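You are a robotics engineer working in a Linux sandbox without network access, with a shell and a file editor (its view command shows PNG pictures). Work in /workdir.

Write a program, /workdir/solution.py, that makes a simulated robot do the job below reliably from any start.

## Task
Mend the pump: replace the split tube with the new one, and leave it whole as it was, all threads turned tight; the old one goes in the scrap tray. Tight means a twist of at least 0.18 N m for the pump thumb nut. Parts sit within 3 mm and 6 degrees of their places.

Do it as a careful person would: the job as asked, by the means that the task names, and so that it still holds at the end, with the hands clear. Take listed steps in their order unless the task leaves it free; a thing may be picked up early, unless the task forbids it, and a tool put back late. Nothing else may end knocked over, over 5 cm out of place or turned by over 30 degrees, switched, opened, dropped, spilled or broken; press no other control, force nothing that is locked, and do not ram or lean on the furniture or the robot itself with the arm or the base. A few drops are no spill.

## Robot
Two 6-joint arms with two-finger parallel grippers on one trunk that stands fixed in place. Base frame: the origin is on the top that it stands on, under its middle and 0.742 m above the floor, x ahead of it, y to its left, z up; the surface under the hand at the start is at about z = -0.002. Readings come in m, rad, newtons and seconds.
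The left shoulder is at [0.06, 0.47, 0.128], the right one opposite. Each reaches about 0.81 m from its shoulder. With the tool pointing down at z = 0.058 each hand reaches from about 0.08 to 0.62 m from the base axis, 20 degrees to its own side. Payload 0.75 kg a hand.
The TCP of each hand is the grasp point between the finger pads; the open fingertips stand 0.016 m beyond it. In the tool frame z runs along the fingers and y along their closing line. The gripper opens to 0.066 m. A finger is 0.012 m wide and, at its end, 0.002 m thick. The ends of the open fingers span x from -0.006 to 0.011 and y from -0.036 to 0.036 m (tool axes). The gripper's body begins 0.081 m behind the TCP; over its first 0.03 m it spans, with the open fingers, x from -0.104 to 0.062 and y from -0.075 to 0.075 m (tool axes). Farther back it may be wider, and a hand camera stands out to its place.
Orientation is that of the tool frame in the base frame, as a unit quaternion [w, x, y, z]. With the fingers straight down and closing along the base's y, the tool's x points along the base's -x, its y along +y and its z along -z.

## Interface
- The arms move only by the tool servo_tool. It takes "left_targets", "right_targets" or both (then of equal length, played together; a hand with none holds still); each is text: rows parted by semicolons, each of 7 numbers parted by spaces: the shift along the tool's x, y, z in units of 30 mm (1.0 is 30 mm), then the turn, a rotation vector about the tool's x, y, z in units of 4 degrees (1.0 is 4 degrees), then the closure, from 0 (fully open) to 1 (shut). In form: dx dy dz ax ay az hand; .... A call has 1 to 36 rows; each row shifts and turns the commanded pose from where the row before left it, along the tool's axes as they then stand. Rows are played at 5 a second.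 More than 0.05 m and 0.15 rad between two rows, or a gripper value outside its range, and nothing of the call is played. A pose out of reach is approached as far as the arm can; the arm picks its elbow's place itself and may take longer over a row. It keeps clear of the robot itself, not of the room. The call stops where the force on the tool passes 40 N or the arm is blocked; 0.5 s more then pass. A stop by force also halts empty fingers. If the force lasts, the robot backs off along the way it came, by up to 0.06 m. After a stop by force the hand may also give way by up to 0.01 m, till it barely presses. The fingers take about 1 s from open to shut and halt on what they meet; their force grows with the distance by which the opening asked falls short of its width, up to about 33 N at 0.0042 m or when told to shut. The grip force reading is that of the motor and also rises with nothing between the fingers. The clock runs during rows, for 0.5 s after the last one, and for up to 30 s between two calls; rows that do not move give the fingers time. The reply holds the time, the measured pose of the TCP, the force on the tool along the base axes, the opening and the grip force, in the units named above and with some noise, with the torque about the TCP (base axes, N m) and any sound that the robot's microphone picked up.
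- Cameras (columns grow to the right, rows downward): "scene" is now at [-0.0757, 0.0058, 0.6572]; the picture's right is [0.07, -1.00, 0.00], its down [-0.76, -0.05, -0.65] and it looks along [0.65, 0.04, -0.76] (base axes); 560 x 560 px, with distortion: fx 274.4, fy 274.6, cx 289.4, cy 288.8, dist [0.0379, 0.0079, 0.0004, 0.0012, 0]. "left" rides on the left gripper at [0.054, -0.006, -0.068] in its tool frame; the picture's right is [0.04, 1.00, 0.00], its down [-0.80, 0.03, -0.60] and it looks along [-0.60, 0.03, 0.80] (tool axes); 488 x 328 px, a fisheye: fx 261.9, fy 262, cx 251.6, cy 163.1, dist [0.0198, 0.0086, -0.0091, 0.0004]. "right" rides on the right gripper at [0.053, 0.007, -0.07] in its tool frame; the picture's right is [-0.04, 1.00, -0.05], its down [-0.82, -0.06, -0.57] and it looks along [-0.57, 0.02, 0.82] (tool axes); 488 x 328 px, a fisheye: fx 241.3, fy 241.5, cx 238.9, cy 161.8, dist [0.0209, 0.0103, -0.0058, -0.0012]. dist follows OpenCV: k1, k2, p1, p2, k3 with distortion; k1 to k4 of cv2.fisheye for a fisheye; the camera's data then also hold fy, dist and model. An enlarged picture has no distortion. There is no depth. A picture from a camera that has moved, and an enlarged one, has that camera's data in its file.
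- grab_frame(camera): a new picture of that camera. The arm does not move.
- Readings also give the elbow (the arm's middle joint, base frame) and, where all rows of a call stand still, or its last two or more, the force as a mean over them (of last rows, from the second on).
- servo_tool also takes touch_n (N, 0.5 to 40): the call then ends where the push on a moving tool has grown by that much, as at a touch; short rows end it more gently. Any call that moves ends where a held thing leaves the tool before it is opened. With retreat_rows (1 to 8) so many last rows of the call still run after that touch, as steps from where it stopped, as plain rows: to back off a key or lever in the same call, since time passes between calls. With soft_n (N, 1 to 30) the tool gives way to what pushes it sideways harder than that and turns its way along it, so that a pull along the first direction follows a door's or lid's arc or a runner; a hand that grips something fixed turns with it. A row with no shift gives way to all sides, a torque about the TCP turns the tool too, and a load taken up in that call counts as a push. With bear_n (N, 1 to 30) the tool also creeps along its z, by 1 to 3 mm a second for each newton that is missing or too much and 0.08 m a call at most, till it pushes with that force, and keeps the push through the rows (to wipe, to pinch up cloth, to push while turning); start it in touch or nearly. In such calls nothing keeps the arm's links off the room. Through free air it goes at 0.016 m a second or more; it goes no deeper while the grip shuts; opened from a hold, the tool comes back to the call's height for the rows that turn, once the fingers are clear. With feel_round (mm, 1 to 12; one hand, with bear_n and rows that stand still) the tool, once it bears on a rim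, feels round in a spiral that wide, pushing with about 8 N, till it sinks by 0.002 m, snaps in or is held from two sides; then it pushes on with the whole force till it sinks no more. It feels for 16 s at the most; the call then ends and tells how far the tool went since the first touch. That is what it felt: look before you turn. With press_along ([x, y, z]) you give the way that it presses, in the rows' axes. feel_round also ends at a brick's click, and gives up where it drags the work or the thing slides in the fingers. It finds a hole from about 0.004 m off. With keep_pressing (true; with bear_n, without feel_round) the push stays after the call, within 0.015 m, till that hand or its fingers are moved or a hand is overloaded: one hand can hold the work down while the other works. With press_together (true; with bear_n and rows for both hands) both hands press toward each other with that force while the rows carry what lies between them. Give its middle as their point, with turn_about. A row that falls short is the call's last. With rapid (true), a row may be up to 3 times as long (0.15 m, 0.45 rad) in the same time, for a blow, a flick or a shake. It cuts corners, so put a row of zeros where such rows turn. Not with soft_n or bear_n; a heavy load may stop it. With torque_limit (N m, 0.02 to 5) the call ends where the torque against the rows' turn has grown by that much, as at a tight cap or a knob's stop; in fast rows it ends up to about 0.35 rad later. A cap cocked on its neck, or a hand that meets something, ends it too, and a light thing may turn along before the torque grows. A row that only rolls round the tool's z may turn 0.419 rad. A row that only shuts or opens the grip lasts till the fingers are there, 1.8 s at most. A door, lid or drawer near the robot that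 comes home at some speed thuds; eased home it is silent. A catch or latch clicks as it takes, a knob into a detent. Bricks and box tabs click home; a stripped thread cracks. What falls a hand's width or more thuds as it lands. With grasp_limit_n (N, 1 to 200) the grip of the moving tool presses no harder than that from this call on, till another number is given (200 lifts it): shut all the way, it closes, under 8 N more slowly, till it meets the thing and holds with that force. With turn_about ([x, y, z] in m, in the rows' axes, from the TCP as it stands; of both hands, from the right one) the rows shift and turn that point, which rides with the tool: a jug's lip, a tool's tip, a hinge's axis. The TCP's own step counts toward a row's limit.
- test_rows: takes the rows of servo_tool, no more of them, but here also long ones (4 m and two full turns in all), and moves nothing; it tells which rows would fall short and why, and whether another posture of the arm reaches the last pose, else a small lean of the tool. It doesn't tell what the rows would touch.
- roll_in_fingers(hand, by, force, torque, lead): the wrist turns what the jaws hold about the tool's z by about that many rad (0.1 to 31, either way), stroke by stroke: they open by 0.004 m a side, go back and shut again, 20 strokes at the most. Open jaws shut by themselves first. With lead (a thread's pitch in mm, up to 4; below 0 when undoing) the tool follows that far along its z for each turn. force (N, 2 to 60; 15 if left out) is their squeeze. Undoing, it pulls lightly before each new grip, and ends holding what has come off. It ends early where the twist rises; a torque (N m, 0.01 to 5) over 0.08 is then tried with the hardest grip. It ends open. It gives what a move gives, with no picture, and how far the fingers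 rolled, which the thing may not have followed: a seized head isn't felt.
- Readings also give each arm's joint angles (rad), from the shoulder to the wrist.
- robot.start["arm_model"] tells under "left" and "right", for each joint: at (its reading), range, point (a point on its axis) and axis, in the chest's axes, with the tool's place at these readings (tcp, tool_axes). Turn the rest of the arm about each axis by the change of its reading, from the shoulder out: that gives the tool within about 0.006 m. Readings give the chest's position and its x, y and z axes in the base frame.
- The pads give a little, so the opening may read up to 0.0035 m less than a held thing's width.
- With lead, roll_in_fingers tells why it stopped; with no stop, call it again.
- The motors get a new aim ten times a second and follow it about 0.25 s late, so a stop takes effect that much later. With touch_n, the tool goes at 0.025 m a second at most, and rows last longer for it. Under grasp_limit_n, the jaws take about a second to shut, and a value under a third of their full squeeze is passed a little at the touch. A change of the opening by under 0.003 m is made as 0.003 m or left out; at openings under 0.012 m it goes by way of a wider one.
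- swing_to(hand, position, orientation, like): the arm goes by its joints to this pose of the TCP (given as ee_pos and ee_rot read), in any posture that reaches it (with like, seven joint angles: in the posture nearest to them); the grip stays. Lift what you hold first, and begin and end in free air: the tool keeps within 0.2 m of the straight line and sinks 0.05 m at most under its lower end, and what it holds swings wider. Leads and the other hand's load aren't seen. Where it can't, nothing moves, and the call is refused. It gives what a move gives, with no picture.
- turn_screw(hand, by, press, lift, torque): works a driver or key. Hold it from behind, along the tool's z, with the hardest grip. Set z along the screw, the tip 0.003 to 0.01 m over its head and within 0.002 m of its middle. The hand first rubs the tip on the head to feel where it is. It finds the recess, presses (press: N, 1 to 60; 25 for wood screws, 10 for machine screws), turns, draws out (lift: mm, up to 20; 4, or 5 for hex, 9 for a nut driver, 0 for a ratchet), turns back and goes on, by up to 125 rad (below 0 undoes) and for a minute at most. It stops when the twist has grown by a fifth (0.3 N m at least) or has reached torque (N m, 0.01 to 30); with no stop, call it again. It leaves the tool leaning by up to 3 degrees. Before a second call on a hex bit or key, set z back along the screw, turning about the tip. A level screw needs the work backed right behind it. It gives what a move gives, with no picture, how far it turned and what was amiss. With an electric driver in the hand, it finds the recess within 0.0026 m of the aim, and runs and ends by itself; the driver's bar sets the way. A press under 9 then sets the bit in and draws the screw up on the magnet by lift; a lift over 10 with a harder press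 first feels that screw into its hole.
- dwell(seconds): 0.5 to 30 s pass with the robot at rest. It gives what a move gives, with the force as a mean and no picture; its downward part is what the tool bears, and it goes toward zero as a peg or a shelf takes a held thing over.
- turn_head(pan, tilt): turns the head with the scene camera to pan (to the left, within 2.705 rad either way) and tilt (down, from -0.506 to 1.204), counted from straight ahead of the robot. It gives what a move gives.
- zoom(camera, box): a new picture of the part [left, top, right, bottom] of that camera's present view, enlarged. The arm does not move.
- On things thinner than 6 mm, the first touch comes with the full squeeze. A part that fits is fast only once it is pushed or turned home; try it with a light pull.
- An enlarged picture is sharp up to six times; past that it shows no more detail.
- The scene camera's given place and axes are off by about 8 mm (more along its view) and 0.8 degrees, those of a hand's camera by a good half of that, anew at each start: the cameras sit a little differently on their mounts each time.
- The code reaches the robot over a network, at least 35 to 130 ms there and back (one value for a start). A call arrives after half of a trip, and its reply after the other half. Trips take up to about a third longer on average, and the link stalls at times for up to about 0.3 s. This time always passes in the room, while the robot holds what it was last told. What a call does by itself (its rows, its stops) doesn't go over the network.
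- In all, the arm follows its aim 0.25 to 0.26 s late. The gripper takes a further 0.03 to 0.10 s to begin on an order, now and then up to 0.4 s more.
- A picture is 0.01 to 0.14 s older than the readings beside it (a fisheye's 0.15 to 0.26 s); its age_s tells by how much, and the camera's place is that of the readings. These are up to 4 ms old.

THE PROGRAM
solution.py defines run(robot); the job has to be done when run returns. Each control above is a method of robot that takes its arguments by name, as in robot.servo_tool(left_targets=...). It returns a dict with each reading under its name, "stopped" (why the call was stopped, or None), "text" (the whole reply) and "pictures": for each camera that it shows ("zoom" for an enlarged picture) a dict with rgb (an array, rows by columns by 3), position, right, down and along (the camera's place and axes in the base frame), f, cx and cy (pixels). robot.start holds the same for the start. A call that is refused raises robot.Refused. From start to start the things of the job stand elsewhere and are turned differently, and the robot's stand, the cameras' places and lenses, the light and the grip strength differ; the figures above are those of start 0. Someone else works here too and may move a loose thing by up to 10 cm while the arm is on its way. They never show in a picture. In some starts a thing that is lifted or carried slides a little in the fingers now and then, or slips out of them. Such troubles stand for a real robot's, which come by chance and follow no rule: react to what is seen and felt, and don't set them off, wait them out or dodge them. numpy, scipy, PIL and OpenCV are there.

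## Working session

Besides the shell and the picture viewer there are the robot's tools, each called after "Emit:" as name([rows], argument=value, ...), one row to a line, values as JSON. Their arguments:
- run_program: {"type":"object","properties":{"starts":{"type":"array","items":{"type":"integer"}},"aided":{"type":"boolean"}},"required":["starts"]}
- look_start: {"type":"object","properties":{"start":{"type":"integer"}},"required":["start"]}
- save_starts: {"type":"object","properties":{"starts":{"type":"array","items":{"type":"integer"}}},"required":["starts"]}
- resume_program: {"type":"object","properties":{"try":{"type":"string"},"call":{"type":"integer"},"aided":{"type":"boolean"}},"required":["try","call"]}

Start 0 reads:
time_s: 0.0
left_ee_pos: [0.3154, 0.1597, 0.2394]
left_ee_rot: [-0.008, 0.003, 1.0, 0.009]
left_wrist_force: [-0.8, 0.8, -0.3]
left_torque: [0.03, -0.02, 0.0]
left_finger_gap: 0.0659
left_grasp_force: 0.1
left_joint angles: [0.881, 0.164, 0.0, 1.325, 0.0, 1.677, 0.876]
left_elbow: [0.128, 0.387, 0.4139]
right_ee_pos: [0.3349, -0.1071, 0.2383]
right_ee_rot: [-0.007, -0.003, 1.0, -0.011]
right_wrist_force: [0.6, 0.0, 0.2]
right_torque: [0.0, -0.04, 0.0]
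right_finger_gap: 0.0659
right_grasp_force: 0.0
right_joint angles: [0.923, 0.374, 0.0, 1.021, 0.0, 1.772, 0.915]
right_elbow: [0.1599, -0.3382, 0.3862]
chest position: [0.0, -0.0, 0.128]
chest axes: [[1.0, 0.0, 0.0], [0.0, 1.0, 0.0], [0.0, 0.0, 1.0]]
head pan, tilt: [0.068, 0.86]
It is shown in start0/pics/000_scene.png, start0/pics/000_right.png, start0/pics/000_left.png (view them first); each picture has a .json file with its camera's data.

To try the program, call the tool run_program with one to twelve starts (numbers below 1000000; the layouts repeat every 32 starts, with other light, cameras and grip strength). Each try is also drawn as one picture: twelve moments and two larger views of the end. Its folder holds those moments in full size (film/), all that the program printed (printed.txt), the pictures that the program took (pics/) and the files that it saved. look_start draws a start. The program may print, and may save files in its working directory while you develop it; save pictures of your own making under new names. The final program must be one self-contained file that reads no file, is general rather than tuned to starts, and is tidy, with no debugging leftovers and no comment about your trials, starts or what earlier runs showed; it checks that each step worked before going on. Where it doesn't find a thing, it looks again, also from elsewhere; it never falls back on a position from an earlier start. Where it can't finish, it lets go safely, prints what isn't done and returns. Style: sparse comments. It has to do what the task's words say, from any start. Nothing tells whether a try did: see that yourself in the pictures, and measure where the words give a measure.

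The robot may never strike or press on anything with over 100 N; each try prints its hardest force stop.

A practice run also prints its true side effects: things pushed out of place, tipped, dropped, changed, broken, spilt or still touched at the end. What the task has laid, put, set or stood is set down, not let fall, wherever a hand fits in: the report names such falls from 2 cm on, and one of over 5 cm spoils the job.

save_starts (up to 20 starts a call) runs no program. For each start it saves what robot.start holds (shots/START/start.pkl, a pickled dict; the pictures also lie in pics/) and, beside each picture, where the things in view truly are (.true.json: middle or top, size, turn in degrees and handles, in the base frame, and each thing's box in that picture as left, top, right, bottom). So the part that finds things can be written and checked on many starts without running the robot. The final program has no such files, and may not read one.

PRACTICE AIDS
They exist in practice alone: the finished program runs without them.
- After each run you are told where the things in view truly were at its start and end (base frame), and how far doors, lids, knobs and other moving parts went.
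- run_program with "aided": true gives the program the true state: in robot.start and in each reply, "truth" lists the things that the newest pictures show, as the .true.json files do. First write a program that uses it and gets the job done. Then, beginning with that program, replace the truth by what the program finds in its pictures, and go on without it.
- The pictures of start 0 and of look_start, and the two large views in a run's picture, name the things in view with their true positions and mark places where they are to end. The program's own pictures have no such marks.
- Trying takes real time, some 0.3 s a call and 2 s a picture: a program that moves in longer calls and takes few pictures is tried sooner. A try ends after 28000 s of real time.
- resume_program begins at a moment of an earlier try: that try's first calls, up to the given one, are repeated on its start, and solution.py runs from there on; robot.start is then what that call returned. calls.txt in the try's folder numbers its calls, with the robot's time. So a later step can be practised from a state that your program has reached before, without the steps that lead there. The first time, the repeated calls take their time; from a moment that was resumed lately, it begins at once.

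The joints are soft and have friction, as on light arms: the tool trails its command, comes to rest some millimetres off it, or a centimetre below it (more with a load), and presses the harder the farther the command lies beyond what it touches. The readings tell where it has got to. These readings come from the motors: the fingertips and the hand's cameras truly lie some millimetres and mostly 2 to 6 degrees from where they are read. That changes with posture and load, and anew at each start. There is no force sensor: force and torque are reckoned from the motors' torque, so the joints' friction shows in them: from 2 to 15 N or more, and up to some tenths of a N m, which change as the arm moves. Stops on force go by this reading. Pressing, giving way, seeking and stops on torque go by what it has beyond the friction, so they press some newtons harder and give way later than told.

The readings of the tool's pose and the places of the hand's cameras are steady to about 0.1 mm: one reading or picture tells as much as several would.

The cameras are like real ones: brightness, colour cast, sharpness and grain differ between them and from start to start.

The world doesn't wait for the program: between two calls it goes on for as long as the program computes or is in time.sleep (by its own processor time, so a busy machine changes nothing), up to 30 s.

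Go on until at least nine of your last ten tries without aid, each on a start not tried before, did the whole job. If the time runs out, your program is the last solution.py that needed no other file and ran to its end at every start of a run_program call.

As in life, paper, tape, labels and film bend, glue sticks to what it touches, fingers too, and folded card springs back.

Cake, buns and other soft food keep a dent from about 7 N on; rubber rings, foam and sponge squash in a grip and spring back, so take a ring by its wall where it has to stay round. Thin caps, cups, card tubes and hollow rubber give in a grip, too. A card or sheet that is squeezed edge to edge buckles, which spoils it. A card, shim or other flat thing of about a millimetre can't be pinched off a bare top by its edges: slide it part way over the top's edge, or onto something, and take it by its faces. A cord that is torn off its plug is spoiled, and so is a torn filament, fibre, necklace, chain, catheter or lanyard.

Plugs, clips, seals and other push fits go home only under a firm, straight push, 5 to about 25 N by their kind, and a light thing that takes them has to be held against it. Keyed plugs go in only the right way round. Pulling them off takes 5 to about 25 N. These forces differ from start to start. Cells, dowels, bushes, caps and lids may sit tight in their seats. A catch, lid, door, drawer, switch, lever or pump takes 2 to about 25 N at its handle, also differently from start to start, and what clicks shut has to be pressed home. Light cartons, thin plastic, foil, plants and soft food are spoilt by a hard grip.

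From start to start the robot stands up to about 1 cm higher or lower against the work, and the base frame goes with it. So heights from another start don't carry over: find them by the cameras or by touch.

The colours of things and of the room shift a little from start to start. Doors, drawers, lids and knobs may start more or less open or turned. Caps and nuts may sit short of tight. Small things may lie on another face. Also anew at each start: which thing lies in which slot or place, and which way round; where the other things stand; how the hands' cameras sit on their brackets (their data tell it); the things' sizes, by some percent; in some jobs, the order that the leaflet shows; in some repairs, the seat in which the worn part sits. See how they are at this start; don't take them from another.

```bash
cd /workdir; ls -laR . | head -60; cat start0/pics/*.json; nproc; free -g; python3 -c "import cv2, numpy, scipy; print(cv2.__version__, numpy.__version__, scipy.__version__)"
```

```text
.:
total 16
drwxr-xr-x  4 agent agent 4096 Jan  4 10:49 .
drwxr-xr-x 22 root  root  4096 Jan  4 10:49 ..
drwxr-xr-x  2 agent agent 4096 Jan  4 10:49 pics
drwxr-xr-x  3 agent agent 4096 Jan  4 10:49 start0

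./pics:
total 8
drwxr-xr-x 2 agent agent 4096 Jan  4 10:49 .
drwxr-xr-x 4 agent agent 4096 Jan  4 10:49 ..

./start0:
total 12
drwxr-xr-x 3 agent agent 4096 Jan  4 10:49 .
drwxr-xr-x 4 agent agent 4096 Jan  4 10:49 ..
drwxr-xr-x 2 agent agent 4096 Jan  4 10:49 pics

./start0/pics:
total 1004
drwxr-xr-x 2 agent agent   4096 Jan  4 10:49 .
drwxr-xr-x 3 agent agent   4096 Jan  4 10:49 ..
-rw-r--r-- 1 agent agent    271 Jan  1  1970 000_left.json
-rw-r--r-- 1 agent agent 235307 Jan  1  1970 000_left.png
-rw-r--r-- 1 agent agent    275 Jan  1  1970 000_right.json
-rw-r--r-- 1 agent agent 255932 Jan  1  1970 000_right.png
-rw-r--r-- 1 agent agent    275 Jan  1  1970 000_scene.json
-rw-r--r-- 1 agent agent 508206 Jan  1  1970 000_scene.png
{"position": [0.262, 0.1534, 0.3077], "right": [-0.0354, 0.9993, 0.0172], "down": [0.81, 0.0187, 0.5861], "along": [0.5854, 0.0346, -0.8101], "f": 261.9, "cx": 251.6, "cy": 163.1, "fy": 262.0, "dist": [0.0198, 0.0086, -0.0091, 0.0004], "model": "fisheye", "age_s": 0.165}{"position": [0.2825, -0.0972, 0.3101], "right": [0.034, 0.9991, 0.0267], "down": [0.8292, -0.0431, 0.5574], "along": [0.5579, 0.0032, -0.8298], "f": 241.3, "cx": 238.9, "cy": 161.8, "fy": 241.5, "dist": [0.0209, 0.0103, -0.0058, -0.0012], "model": "fisheye", "age_s": 0.194}{"position": [-0.0757, 0.0058, 0.6572], "right": [0.0679, -0.9977, 0.0], "down": [-0.7563, -0.0514, -0.6522], "along": [0.6507, 0.0443, -0.758], "f": 274.4, "cx": 289.4, "cy": 288.8, "fy": 274.6, "dist": [0.0379, 0.0079, 0.0004, 0.0012, 0], "model": "radial", "age_s": 0.045}2
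               total        used        free      shared  buff/cache   available
Mem:               3           0           3           0           0           3
Swap:              0           0           0
4.12.0 2.3.5 1.16.1
```

View /workdir/start0/pics/000_scene.png

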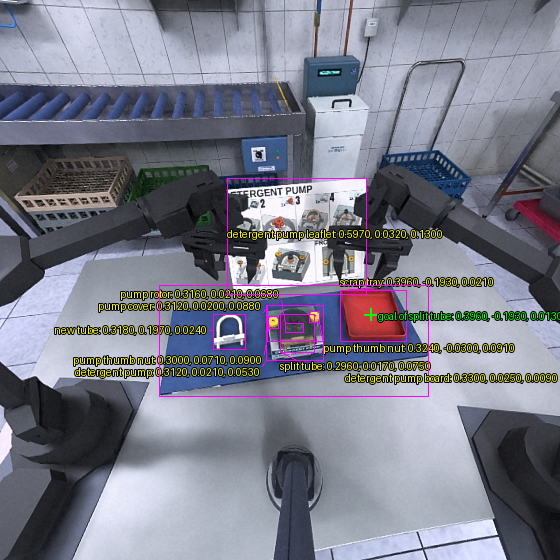

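View /workdir/start0/pics/000_right.png

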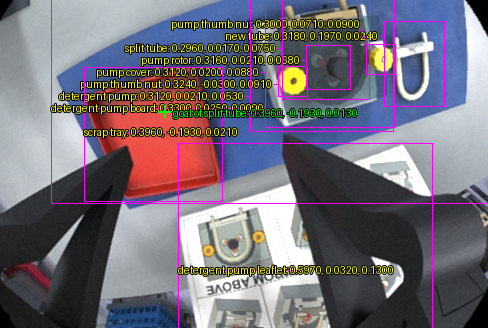

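View /workdir/start0/pics/000_left.png

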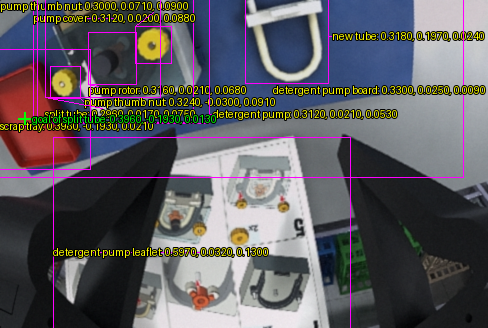

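Emit:
save_starts(starts=[0,1,2,3,4,5,6,7,8,9,10,11,12,13,14,15])

```text
shots/0: start.pkl, pics/000_scene.true.json, pics/000_right.true.json, pics/000_left.true.json
shots/1: start.pkl, pics/000_scene.true.json, pics/000_right.true.json, pics/000_left.true.json
shots/2: start.pkl, pics/000_scene.true.json, pics/000_right.true.json, pics/000_left.true.json
shots/3: start.pkl, pics/000_scene.true.json, pics/000_right.true.json, pics/000_left.true.json
shots/4: start.pkl, pics/000_scene.true.json, pics/000_right.true.json, pics/000_left.true.json
shots/5: start.pkl, pics/000_scene.true.json, pics/000_right.true.json, pics/000_left.true.json
shots/6: start.pkl, pics/000_scene.true.json, pics/000_right.true.json, pics/000_left.true.json
shots/7: start.pkl, pics/000_scene.true.json, pics/000_right.true.json, pics/000_left.true.json
shots/8: start.pkl, pics/000_scene.true.json, pics/000_right.true.json, pics/000_left.true.json
shots/9: start.pkl, pics/000_scene.true.json, pics/000_right.true.json, pics/000_left.true.json
shots/10: start.pkl, pics/000_scene.true.json, pics/000_right.true.json, pics/000_left.true.json
shots/11: start.pkl, pics/000_scene.true.json, pics/000_right.true.json, pics/000_left.true.json
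shots/12: start.pkl, pics/000_scene.true.json, pics/000_right.true.json, pics/000_left.true.json
shots/13: start.pkl, pics/000_scene.true.json, pics/000_right.true.json, pics/000_left.true.json
shots/14: start.pkl, pics/000_scene.true.json, pics/000_right.true.json, pics/000_left.true.json
shots/15: start.pkl, pics/000_scene.true.json, pics/000_right.true.json, pics/000_left.true.json
```

```bash
cd /workdir; cat > solution.py <<'EOF'
import numpy as np
def run(robot):
    s = robot.start
    for k,v in s.items():
        if k!='pictures': print(k, v)
    r = robot.servo_tool(left_targets="0 1.5 0 0 0 0 0;"*3+"0 1.5 0 0 0 0 0", right_targets="0 -1.5 0 0 0 0 0;"*3+"0 -1.5 0 0 0 0 0")
    print(r['text'])
    print({k:(v if k!='pictures' else list(v)) for k,v in r.items()})
    r=robot.zoom(camera='scene', box=[220,165,375,300])
    print(r['text'])
    r=robot.zoom(camera='scene', box=[222,172,302,240])
    r=robot.zoom(camera='scene', box=[292,172,372,240])
    r=robot.zoom(camera='scene', box=[222,226,302,294])
    r=robot.zoom(camera='scene', box=[292,226,372,294])
    r=robot.zoom(camera='scene', box=[250,285,340,375])
    r=robot.zoom(camera='scene', box=[185,285,275,375])
    print({k:v for k,v in r['pictures']['zoom'].items() if k!='rgb'}, r['pictures']['zoom']['rgb'].shape)
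EOF
```

```text
(no output)
```

Emit:
run_program(starts=[0], aided=true)

```text
start 0: the program ran to its end; ended at 2 s after 8 calls; force stops 0; side effects: none; picture: runs/002_start0/film.png
truly, at the start (base frame, m): pump rotor middle [0.316, 0.021, 0.068], turned -77.0 degrees; new tube middle [0.318, 0.197, 0.024], turned -75.0 degrees; pump cover middle [0.312, 0.02, 0.088], turned -77.0 degrees; pump thumb nut middle [0.3, 0.071, 0.09], turned -77.0 degrees; pump thumb nut middle [0.324, -0.03, 0.091], turned 3.0 degrees; split tube middle [0.296, 0.017, 0.075], turned -77.0 degrees; scrap tray top [0.396, -0.193, 0.013], turned 95.0 degrees; detergent pump middle [0.312, 0.021, 0.053], turned -77.0 degrees; scrap tray middle [0.396, -0.193, 0.021], turned 95.0 degrees; detergent pump board middle [0.33, 0.025, 0.009], turned -77.0 degrees; detergent pump leaflet middle [0.597, 0.032, 0.13], turned -77.0 degrees
truly, at the end (base frame, m): pump rotor middle [0.316, 0.021, 0.068], turned -77.0 degrees; new tube middle [0.318, 0.197, 0.024], turned -75.0 degrees; pump cover middle [0.312, 0.02, 0.088], turned -77.0 degrees; pump thumb nut middle [0.3, 0.071, 0.09], turned -77.0 degrees; pump thumb nut middle [0.324, -0.03, 0.091], turned 3.0 degrees; split tube middle [0.296, 0.017, 0.075], turned -77.0 degrees; scrap tray top [0.396, -0.193, 0.013], turned 95.0 degrees; scrap tray middle [0.396, -0.193, 0.021], turned 95.0 degrees; detergent pump middle [0.312, 0.021, 0.053], turned -77.0 degrees; detergent pump board middle [0.33, 0.025, 0.009], turned -77.0 degrees; detergent pump leaflet middle [0.597, 0.032, 0.13], turned -77.0 degrees
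t_elbow': [0.054, 0.473, 0.4338], 'right_ee_pos': [0.3367, -0.2873, 0.2405], 'right_ee_rot': [-0.007, -0.002, 1.0, -0.008], 'right_wrist_force': [6.4, 4.1, 3.8], 'right_torque': [0.0, 0.06, -0.07], 'right_finger_gap': 0.0659, 'right_grasp_force': 0.1, 'right_joint angles': [0.586, -0.079, 0.0, 1.621, -0.005, 1.62, 0.581], 'right_elbow': [0.0901, -0.45, 0.4318], "left joints allow a turn about the tool's z of": [3.491, -2.443], "right joints allow a turn about the tool's z of": [2.443, -3.491], 'chest position': [0.0, -0.0, 0.128], 'chest axes': [[1.0, 0.0, 0.0], [0.0, 1.0, 0.0], [0.0, 0.0, 1.0]], 'head pan, tilt': [0.068, 0.86], 'truth': [{'name': 'pump rotor', 'centre': [0.316, 0.021, 0.068], 'size': [0.045, 0.041, 0.017], 'yaw': -77.0, 'tilt': 0, 'foot_top_z': [0.06, 0.077]}, {'name': 'new tube', 'centre': [0.318, 0.197, 0.024], 'size': [0.08, 0.108, 0.033], 'yaw': -75.0, 'tilt': 0, 'foot_top_z': [0.007, 0.041]}, {'name': 'pump cover', 'centre': [0.312, 0.02, 0.088], 'size': [0.126, 0.094, 0.02], 'yaw': -77.0, 'tilt': 0, 'foot_top_z': [0.079, 0.098]}, {'name': 'pump thumb nut', 'centre': [0.3, 0.071, 0.09], 'size': [0.026, 0.026, 0.014], 'yaw': -77.0, 'tilt': 0, 'foot_top_z': [0.083, 0.097]}, {'name': 'pump thumb nut', 'centre': [0.324, -0.03, 0.091], 'size': [0.026, 0.026, 0.014], 'yaw': 3.0, 'tilt': 0, 'foot_top_z': [0.084, 0.098]}, {'name': 'split tube', 'centre': [0.296, 0.017, 0.075], 'size': [0.08, 0.108, 0.033], 'yaw': -77.0, 'tilt': 0, 'foot_top_z': [0.058, 0.092]}, {'name': 'scrap tray', 'top': [0.396, -0.193, 0.013], 'size': [0.144, 0.154], 'yaw': 95.0}, {'name': 'scrap tray', 'centre': [0.396, -0.193, 0.021], 'size': [0.15, 0.16, 0.025], 'yaw': 95.0, 'tilt': 0, 'foot_top_z': [0.009, 0.034]}, {'name': 'detergent pump', 'centre': [0.312, 0.021, 0.053], 'size':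 [0.13, 0.121, 0.089], 'yaw': -77.0, 'tilt': 0, 'foot_top_z': [0.009, 0.098]}, {'name': 'detergent pump board', 'centre': [0.33, 0.025, 0.009], 'size': [0.669, 0.242, 0.022], 'yaw': -77.0, 'tilt': 0, 'foot_top_z': [-0.002, 0.02]}, {'name': 'detergent pump leaflet', 'centre': [0.597, 0.032, 0.13], 'size': [0.42, 0.193, 0.265], 'yaw': -77.0, 'tilt': 0, 'foot_top_z': [-0.002, 0.263]}], 'pictures': []}
3.63 times; it has an f, cx and cy of its own
{'position': array([-0.0757,  0.0058,  0.6572]), 'right': array([ 0.0679, -0.9977,  0.    ]), 'down': array([-0.7563, -0.0514, -0.6522]), 'along': array([ 0.6507,  0.0443, -0.758 ]), 'f': 1715.2, 'cx': 649.6, 'cy': 23.5, 'age_s': 0.051} (560, 560, 3)
```

```bash
cd /workdir; ls runs/002_start0 runs/002_start0/*; cat runs/002_start0/printed.txt | cut -c1-3000; cat shots/0/pics/000_scene.true.json
```

```text
runs/002_start0/calls.txt
runs/002_start0/film.png
runs/002_start0/printed.txt
runs/002_start0/solution.py

runs/002_start0:
calls.txt
film
film.png
pics
printed.txt
solution.py

runs/002_start0/film:
00_0s.png
01_0s.png
02_0s.png
03_0s.png
04_0s.png
05_0s.png
06_2s.png
07_2s.png
08_2s.png
09_2s.png
10_2s.png
11_2s.png

runs/002_start0/pics:
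000_left.json
000_left.png
000_right.json
000_right.png
000_scene.json
000_scene.png
002_zoom.json
002_zoom.png
003_zoom.json
003_zoom.png
004_zoom.json
004_zoom.png
005_zoom.json
005_zoom.png
006_zoom.json
006_zoom.png
007_zoom.json
007_zoom.png
008_zoom.json
008_zoom.png
stopped None
text time_s: 0.0
left_ee_pos: [0.3154, 0.1597, 0.2394]
left_ee_rot: [-0.008, 0.003, 1.0, 0.009]
left_wrist_force: [-0.8, 0.8, -0.3]
left_torque: [0.03, -0.02, 0.0]
left_finger_gap: 0.0659
left_grasp_force: 0.1
left_joint angles: [0.881, 0.164, 0.0, 1.325, 0.0, 1.677, 0.876]
left_elbow: [0.128, 0.387, 0.4139]
right_ee_pos: [0.3349, -0.1071, 0.2383]
right_ee_rot: [-0.007, -0.003, 1.0, -0.011]
right_wrist_force: [0.6, 0.0, 0.2]
right_torque: [0.0, -0.04, 0.0]
right_finger_gap: 0.0659
right_grasp_force: 0.0
right_joint angles: [0.923, 0.374, 0.0, 1.021, 0.0, 1.772, 0.915]
right_elbow: [0.1599, -0.3382, 0.3862]
chest position: [0.0, -0.0, 0.128]
chest axes: [[1.0, 0.0, 0.0], [0.0, 1.0, 0.0], [0.0, 0.0, 1.0]]
head pan, tilt: [0.068, 0.86]
time_s 0.0
left_ee_pos [0.3154, 0.1597, 0.2394]
left_ee_rot [-0.008, 0.003, 1.0, 0.009]
left_wrist_force [-0.8, 0.8, -0.3]
left_torque [0.03, -0.02, 0.0]
left_finger_gap 0.0659
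left_grasp_force 0.1
left_joint angles [0.881, 0.164, 0.0, 1.325, 0.0, 1.677, 0.876]
left_elbow [0.128, 0.387, 0.4139]
right_ee_pos [0.3349, -0.1071, 0.2383]
right_ee_rot [-0.007, -0.003, 1.0, -0.011]
right_wrist_force [0.6, 0.0, 0.2]
right_torque [0.0, -0.04, 0.0]
right_finger_gap 0.0659
right_grasp_force 0.0
right_joint angles [0.923, 0.374, 0.0, 1.021, 0.0, 1.772, 0.915]
right_elbow [0.1599, -0.3382, 0.3862]
chest position [0.0, -0.0, 0.128]
chest axes [[1.0, 0.0, 0.0], [0.0, 1.0, 0.0], [0.0, 0.0, 1.0]]
head pan, tilt [0.068, 0.86]
truth [{'name': 'pump rotor', 'centre': [0.316, 0.021, 0.068], 'size': [0.045, 0.041, 0.017], 'yaw': -77.0, 'tilt': 0, 'foot_top_z': [0.06, 0.077]}, {'name': 'new tube', 'centre': [0.318, 0.197, 0.024], 'size': [0.08, 0.108, 0.033], 'yaw': -75.0, 'tilt': 0, 'foot_top_z': [0.007, 0.041]}, {'name': 'pump cover', 'centre': [0.312, 0.02, 0.088], 'size': [0.126, 0.094, 0.02], 'yaw': -77.0, 'tilt': 0, 'foot_top_z': [0.079, 0.098]}, {'name': 'pump thumb nut', 'centre': [0.3, 0.071, 0.09], 'size': [0.026, 0.026, 0.014], 'yaw': -77.0, 'tilt': 0, 'foot_top_z': [0.083, 0.097]}, {'name': 'pump thumb nut', 'centre': [0.324, -0.03, 0.091], 'size': [0.026, 0.026, 0.014], 'yaw': 3.0, 'tilt': 0, 'foot_top_z': [0.084, 0.098]}, {'name': 'split tube', 'centre': [0.296, 0.017, 0.075], 'size': [0.08, 0.108, 0.033], 'yaw': -77.0, 'tilt': 0, 'foot_top_z': [0.058, 0.092]}, {'name': 'scrap tray', 'top': [0.396, -0.193, 0.013], 'size': [0.144, 0.154], 'yaw': 95.0}, {'name': 'detergent pump', 'centre': [0.312, 0.021, 0.053], 'size': [0.13, 0.121, 0.089], 'yaw': -77.0, 'tilt': 0, 'foot_top_z': [0.009, 0.098]}, {'name': 'scrap tray', 'centre': [0.396, -0.193, 0.021], 'size': [0.15, 0.16, 0.025], 'yaw': 95.0, 'tilt': 0, 'foot_top_z': [0.009, 0.034]}, {'name': 'detergent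 pump board', 'centre': [0.33, 0.025, 0.009], 'size': [0.669, 0.242, 0.022], 'yaw': -77.0, 'tilt': 0, 'foot_top_z': [-0.002, 0.02]}, {'name': 'detergent pump leaflet', 'centre': [0.597, 0.032, 0.13], 'size': [0.42, 0.193, 0.265], 'yaw': -77.0, 'tilt': 0, 'foot_top_z': [-0.002, 0.263]}]
arm_model {'left': {'at': [0.88226, 0.16336, 0.00017, 1.32523, 0.00052, 1.67691, 0.87598], 'range': [[-3.05433, 3.05433], [-1.81514, 1.22173], [0.0, 0.0], [0.03491, 3.10669], [-3.05433, 3.05433], [-1.8326, 2.19911], [-3.05433, 3.05433]], 'point': [[0.06, 0.47, -0.048], [0.06, 0.47, 0.0], [0.06, 0.47, 0.0], [0.1283, 0.387, 0.2864], [0.255, 0.233, 0.3028], [0.3183, 0.1561, 0.311], [0.3167, 0.158, 0.2063]], 'axis': [[0.0, 0.0, -1.0], [0.7721, 0.6355, 0.0], [0.0, 0.0, 0.0], [0.7721, 0.6355, 0.0], [-0.6333, 0.7695, -0.0821], [0.7722, 0.6354, -0.0005], [0.0155, -0.018, 0.9997]], 'slides': [False, False, False, False, False, False, False], 'tcp': [0.3153, 0.1597, 0.1113], 'tool_axes': [[-0.9999, 0.0053, 0.0148], [0.0055, 0.9998, 0.0179], [-0.0147, 0.018, -0.9997]]}, 'right': {'at': [0.92293, 0.3742, 0.0, 1.02102, -0.0007, 1.77203, 0.9149], 'range': [[-3.05433, 3.05433], [-1.81514, 1.22173], [0.0, 0.0], [0.03491, 3.10669], [-3.05433, 3.05433], [-1.8326, 2.19911], [-3.05433, 3.05433]], 'point': [[0.06, -0.47, -0.048], [0.06, -0.47, 0.0], [0.06, -0.47, 0.0], [0.1596, -0.3384, 0.2575], [0.2785, -0.1813, 0.2925], [0.3379, -0.1028, 0.3099], [0.3363, -0.105, 0.2052]], 'axis': [[0.0, 0.0, 1.0], [-0.7974, 0.6035, 0.0], [0.0, 0.0, 0.0], [-0.7974, 0.6035, 0.0], [0.5942, 0.7851, 0.1747], [-0.7973, 0.6036, -0.0007], [-0.0149, -0.0208, -0.9997]], 'slides': [False, False, False, False, False, False, False], 'tcp': [0.335, -0.107, 0.1102], 'tool_axes': [[-0.9999, -0.0069, 0.0142], [-0.0072, 0.9998, -0.0207], [-0.0141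, -0.0208, -0.9997]]}}
time_s: 1.4
left_ee_pos: [0.3171, 0.3369, 0.2436]
left_ee_rot: [-0.006, 0.001, 1.0, 0.004]
left_wrist_force: [5.9, -3.4, 2.9]
left_torque: [-0.1, 0.0, 0.09]
left_finger_gap: 0.0659
left_grasp_force: 0.0
left_joint angles: [0.48, -0.22, 0.0, 1.759, -0.002, 1.618, 0.478]
left_elbow: [0.054, 0.473, 0.4338]
right_ee_pos: [0.3367, -0.2873, 0.2405]
right_ee_rot: [-0.007, -0.002, 1.0, -0.008]
right_wrist_force: [6.4, 4.1, 3.8]
right_torque: [0.0, 0.06, -0.07]
right_finger_gap: 0.0659
right_grasp_force: 0.1
right_joint angles: [0.586, -0.079, 0.0, 1.621, -0.005, 1.62, 0.581]
right_elbow: [0.0901, -0.45, 0.4318]
left joints allow a turn about the tool's z of: [3.491, -2.443]
right joints allow a turn about the tool's z of: [2.443, -3.491]
chest position: [0.0, -0.0, 0.128]
chest axes: [[1.0, 0.0, 0.0], [0.0, 1.0, 0.0], [0.0, 0.0, 1.0]]
head pan, tilt: [0.068, 0.86]
{'stopped': None, 'text': "time_s: 1.4\nleft_ee_pos: [0.3171, 0.3369, 0.2436]\nleft_ee_rot: [-0.006, 0.001, 1.0, 0.004]\nleft_wrist_force: [5.9, -3.4, 2.9]\nleft_torque: [-0.1, 0.0, 0.09]\nleft_finger_gap: 0.0659\nleft_grasp_force: 0.0\nleft_joint angles: [0.48, -0.22, 0.0, 1.759, -0.002, 1.618, 0.478]\nleft_elbow: [0.054, 0.473, 0.4338]\nright_ee_pos: [0.3367, -0.2873, 0.2405]\nright_ee_rot: [-0.007, -0.002, 1.0, -0.008]\nright_wrist_force: [6.4, 4.1, 3.8]\nright_torque: [0.0, 0.06, -0.07]\nright_finger_gap: 0.0659\nright_grasp_force: 0.1\nright_joint angles: [0.586, -0.079, 0.0, 1.621, -0.005, 1.62, 0.581]\nright_elbow: [0.0901, -0.45, 0.4318]\nleft joints allow a turn about the tool's z of: [3.491, -2.443]\nright joints allow a turn about the tool's z of: [2.443, -3.491]\nchest position: [0.0, -0.0, 0.128]\nchest axes: [[1.0, 0.0, 0.0], [0.0, 1.0, 0.0], [0.0, 0.0, 1.0]]\nhead pan, tilt: [0.068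, 0.86]", 'time_s': 1.4, 'left_ee_pos': [0.3171, 0.3369, 0.2436], 'left_ee_rot': [-0.006, 0.001, 1.0, 0.004], 'left_wrist_force': [5.9, -3.4, 2.9], 'left_torque': [-0.1, 0.0, 0.09], 'left_finger_gap': 0.0659, 'left_grasp_force': 0.0, 'left_joint angles': [0.48, -0.22, 0.0, 1.759, -0.002, 1.618, 0.478], 'left_elbow': [0.054, 0.473, 0.4338], 'right_ee_pos': [0.3367, -0.2873, 0.2405], 'right_ee_rot': [-0.007, -0.002, 1.0, -0.008], 'right_wrist_force': [6.4, 4.1, 3.8], 'right_torque': [0.0, 0.06, -0.07], 'right_finger_gap': 0.0659, 'right_grasp_force': 0.1, 'right_joint angles': [0.586, -0.079, 0.0, 1.621, -0.005, 1.62, 0.581], 'right_elbow': [0.0901, -0.45, 0.4318], "left joints allow a turn about the tool's z of": [3.491, -2.443], "right joints allow a turn about the tool's z of": [2.443, -3.491], 'chest position': [0.0, -0.0, 0.128], 'chest axes': [[1.0, 0.0, 0.0], [0.0, 1.0, 0.0], [0.0, 0.0, 1.0]], 'head pan, tilt': [0.068, 0.86], 'truth': [{'name': 'pump rotor', 'centre': [0.316, 0.021, 0.068], 'size': [0.045, 0.041, 0.017], 'yaw': -77.0, 'tilt': 0, 'foot_top_z': [0.06, 0.077]}, {'name': 'new tube', 'centre': [0.318, 0.197, 0.024], 'size': [0.08, 0.108, 0.033], 'yaw': -75.0, 'tilt': 0, 'foot_top_z': [0.007, 0.041]}, {'name': 'pump cover', 'centre': [0.312, 0.02, 0.088], 'size': [0.126, 0.094, 0.02], 'yaw': -77.0, 'tilt': 0, 'foot_top_z': [0.079, 0.098]}, {'name': 'pump thumb nut', 'centre': [0.3, 0.071, 0.09], 'size': [0.026, 0.026, 0.014], 'yaw': -77.0, 'tilt': 0, 'foot_top_z': [0.083, 0.097]}, {'name': 'pump thumb nut', 'centre': [0.324, -0.03, 0.091], 'size': [0.026, 0.026, 0.014], 'yaw': 3.0, 'tilt': 0, 'foot_top_z': [0.084, 0.098]}, {'name': 'split tube', 'centre': [0.296, 0.017, 0.075], 'size': [0.08, 0.108, 0.033], 'yaw': -77.0, 'tilt': 0, 'foot_top_z': [0.058, 0.092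]}, {'name': 'scrap tray', 'top': [0.396, -0.193, 0.013], 'size': [0.144, 0.154], 'yaw': 95.0}, {'name': 'scrap tray', 'centre': [0.396, -0.193, 0.021], 'size': [0.15, 0.16, 0.025], 'yaw': 95.0, 'tilt': 0, 'foot_top_z': [0.009, 0.034]}, {'name': 'detergent pump', 'centre': [0.312, 0.02
3.63 times; it has an f, cx and cy of its own
{'position': array([-0.0757,  0.0058,  0.6572]), 'right': array([ 0.0679, -0.9977,  0.    ]), 'down': array([-0.7563, -0.0514, -0.6522]), 'along': array([ 0.6507,  0.0443, -0.758 ]), 'f': 1715.2, 'cx': 649.6, 'cy': 23.5, 'age_s': 0.051} (560, 560, 3)
{"time_s": 0.0, "things": [{"name": "pump rotor", "centre": [0.316, 0.021, 0.068], "size": [0.045, 0.041, 0.017], "yaw": -77.0, "tilt": 0, "foot_top_z": [0.06, 0.077], "box": [285, 323, 303, 332]}, {"name": "new tube", "centre": [0.318, 0.197, 0.024], "size": [0.08, 0.108, 0.033], "yaw": -75.0, "tilt": 0, "foot_top_z": [0.007, 0.041], "box": [213, 314, 245, 349]}, {"name": "pump cover", "centre": [0.312, 0.02, 0.088], "size": [0.126, 0.094, 0.02], "yaw": -77.0, "tilt": 0, "foot_top_z": [0.079, 0.098], "box": [267, 305, 323, 341]}, {"name": "pump thumb nut", "centre": [0.3, 0.071, 0.09], "size": [0.026, 0.026, 0.014], "yaw": -77.0, "tilt": 0, "foot_top_z": [0.083, 0.097], "box": [268, 316, 278, 328]}, {"name": "pump thumb nut", "centre": [0.324, -0.03, 0.091], "size": [0.026, 0.026, 0.014], "yaw": 3.0, "tilt": 0, "foot_top_z": [0.084, 0.098], "box": [309, 311, 319, 322]}, {"name": "split tube", "centre": [0.296, 0.017, 0.075], "size": [0.08, 0.108, 0.033], "yaw": -77.0, "tilt": 0, "foot_top_z": [0.058, 0.092], "box": [280, 314, 314, 352]}, {"name": "scrap tray", "top": [0.396, -0.193, 0.013], "size": [0.144, 0.154], "yaw": 95.0}, {"name": "detergent pump", "centre": [0.312, 0.021, 0.053], "size": [0.13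, 0.121, 0.089], "yaw": -77.0, "tilt": 0, "foot_top_z": [0.009, 0.098], "box": [266, 305, 323, 360]}, {"name": "scrap tray", "centre": [0.396, -0.193, 0.021], "size": [0.15, 0.16, 0.025], "yaw": 95.0, "tilt": 0, "foot_top_z": [0.009, 0.034], "box": [340, 290, 406, 341]}, {"name": "detergent pump board", "centre": [0.33, 0.025, 0.009], "size": [0.669, 0.242, 0.022], "yaw": -77.0, "tilt": 0, "foot_top_z": [-0.002, 0.02], "box": [159, 285, 428, 396]}, {"name": "detergent pump leaflet", "centre": [0.597, 0.032, 0.13], "size": [0.42, 0.193, 0.265], "yaw": -77.0, "tilt": 0, "foot_top_z": [-0.002, 0.263], "box": [227, 178, 366, 294]}]}
```

View /workdir/runs/002_start0/film.png

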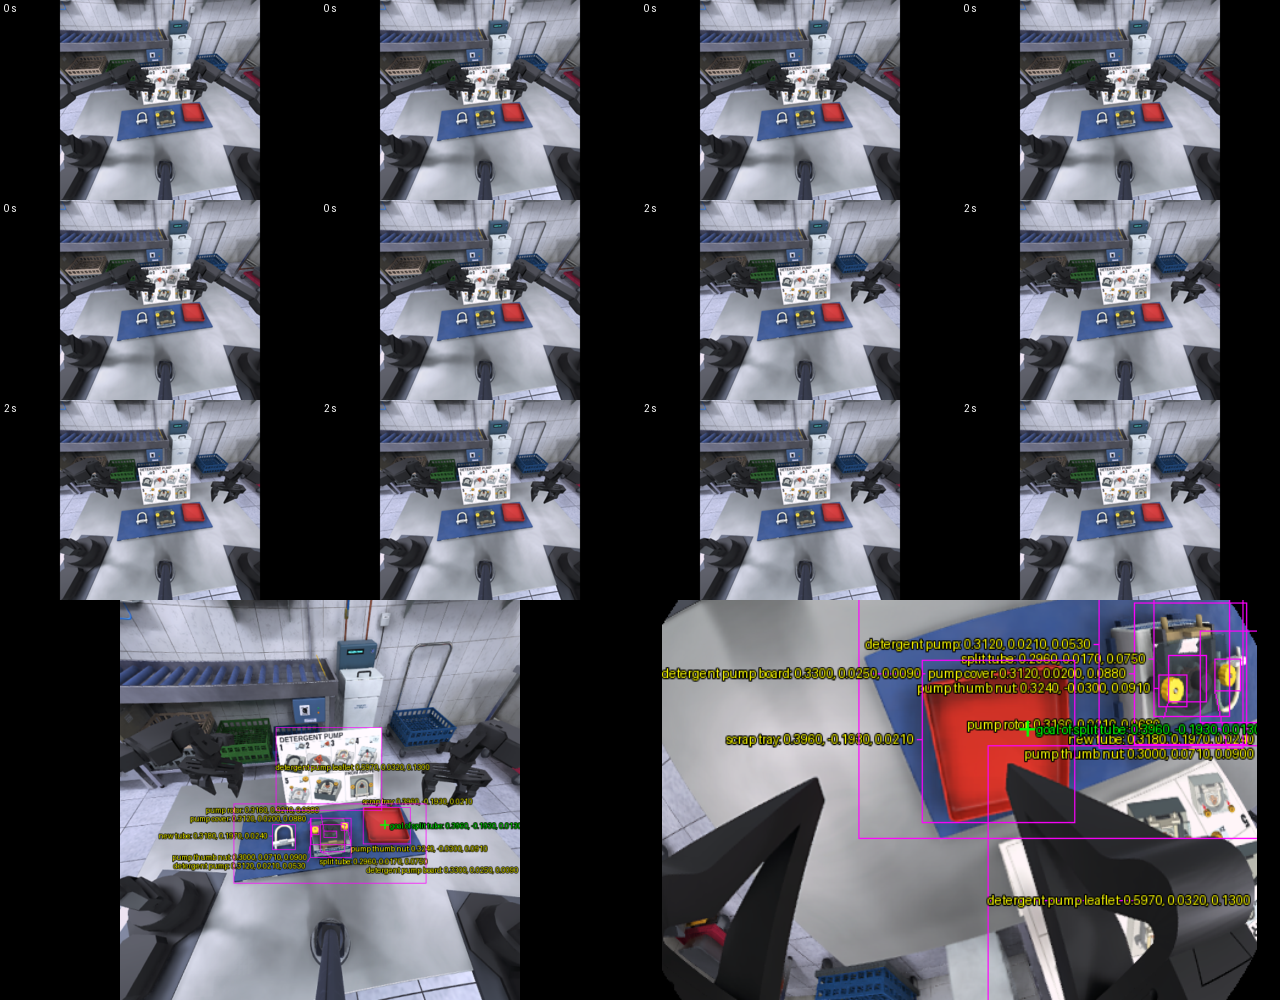

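```bash
cd /workdir; cat > mont.py <<'EOF'
import sys
from PIL import Image, ImageDraw
def mont(files, out, cols=2, scale=1.0):
    ims=[Image.open(f).convert('RGB') for f in files]
    ims=[i.resize((int(i.width*scale),int(i.height*scale)),Image.LANCZOS) for i in ims]
    w=max(i.width for i in ims); h=max(i.height for i in ims)
    rows=(len(ims)+cols-1)//cols
    M=Image.new('RGB',(w*cols,h*rows))
    d=ImageDraw.Draw(M)
    for k,i in enumerate(ims):
        M.paste(i,((k%cols)*w,(k//cols)*h))
        d.text(((k%cols)*w+2,(k//cols)*h+2),'/'.join(files[k].split('/')[-3::2]),fill=(255,0,255))
    M.save(out)
if __name__=='__main__':
    mont(sys.argv[4:],sys.argv[1],int(sys.argv[2]),float(sys.argv[3]))
EOF
python3 mont.py /tmp/a.png 2 1.2 runs/002_start0/pics/00[3-6]_zoom.png; python3 mont.py /tmp/b.png 2 1.2 runs/002_start0/pics/00[78]_zoom.png
```

```text
(no output)
```

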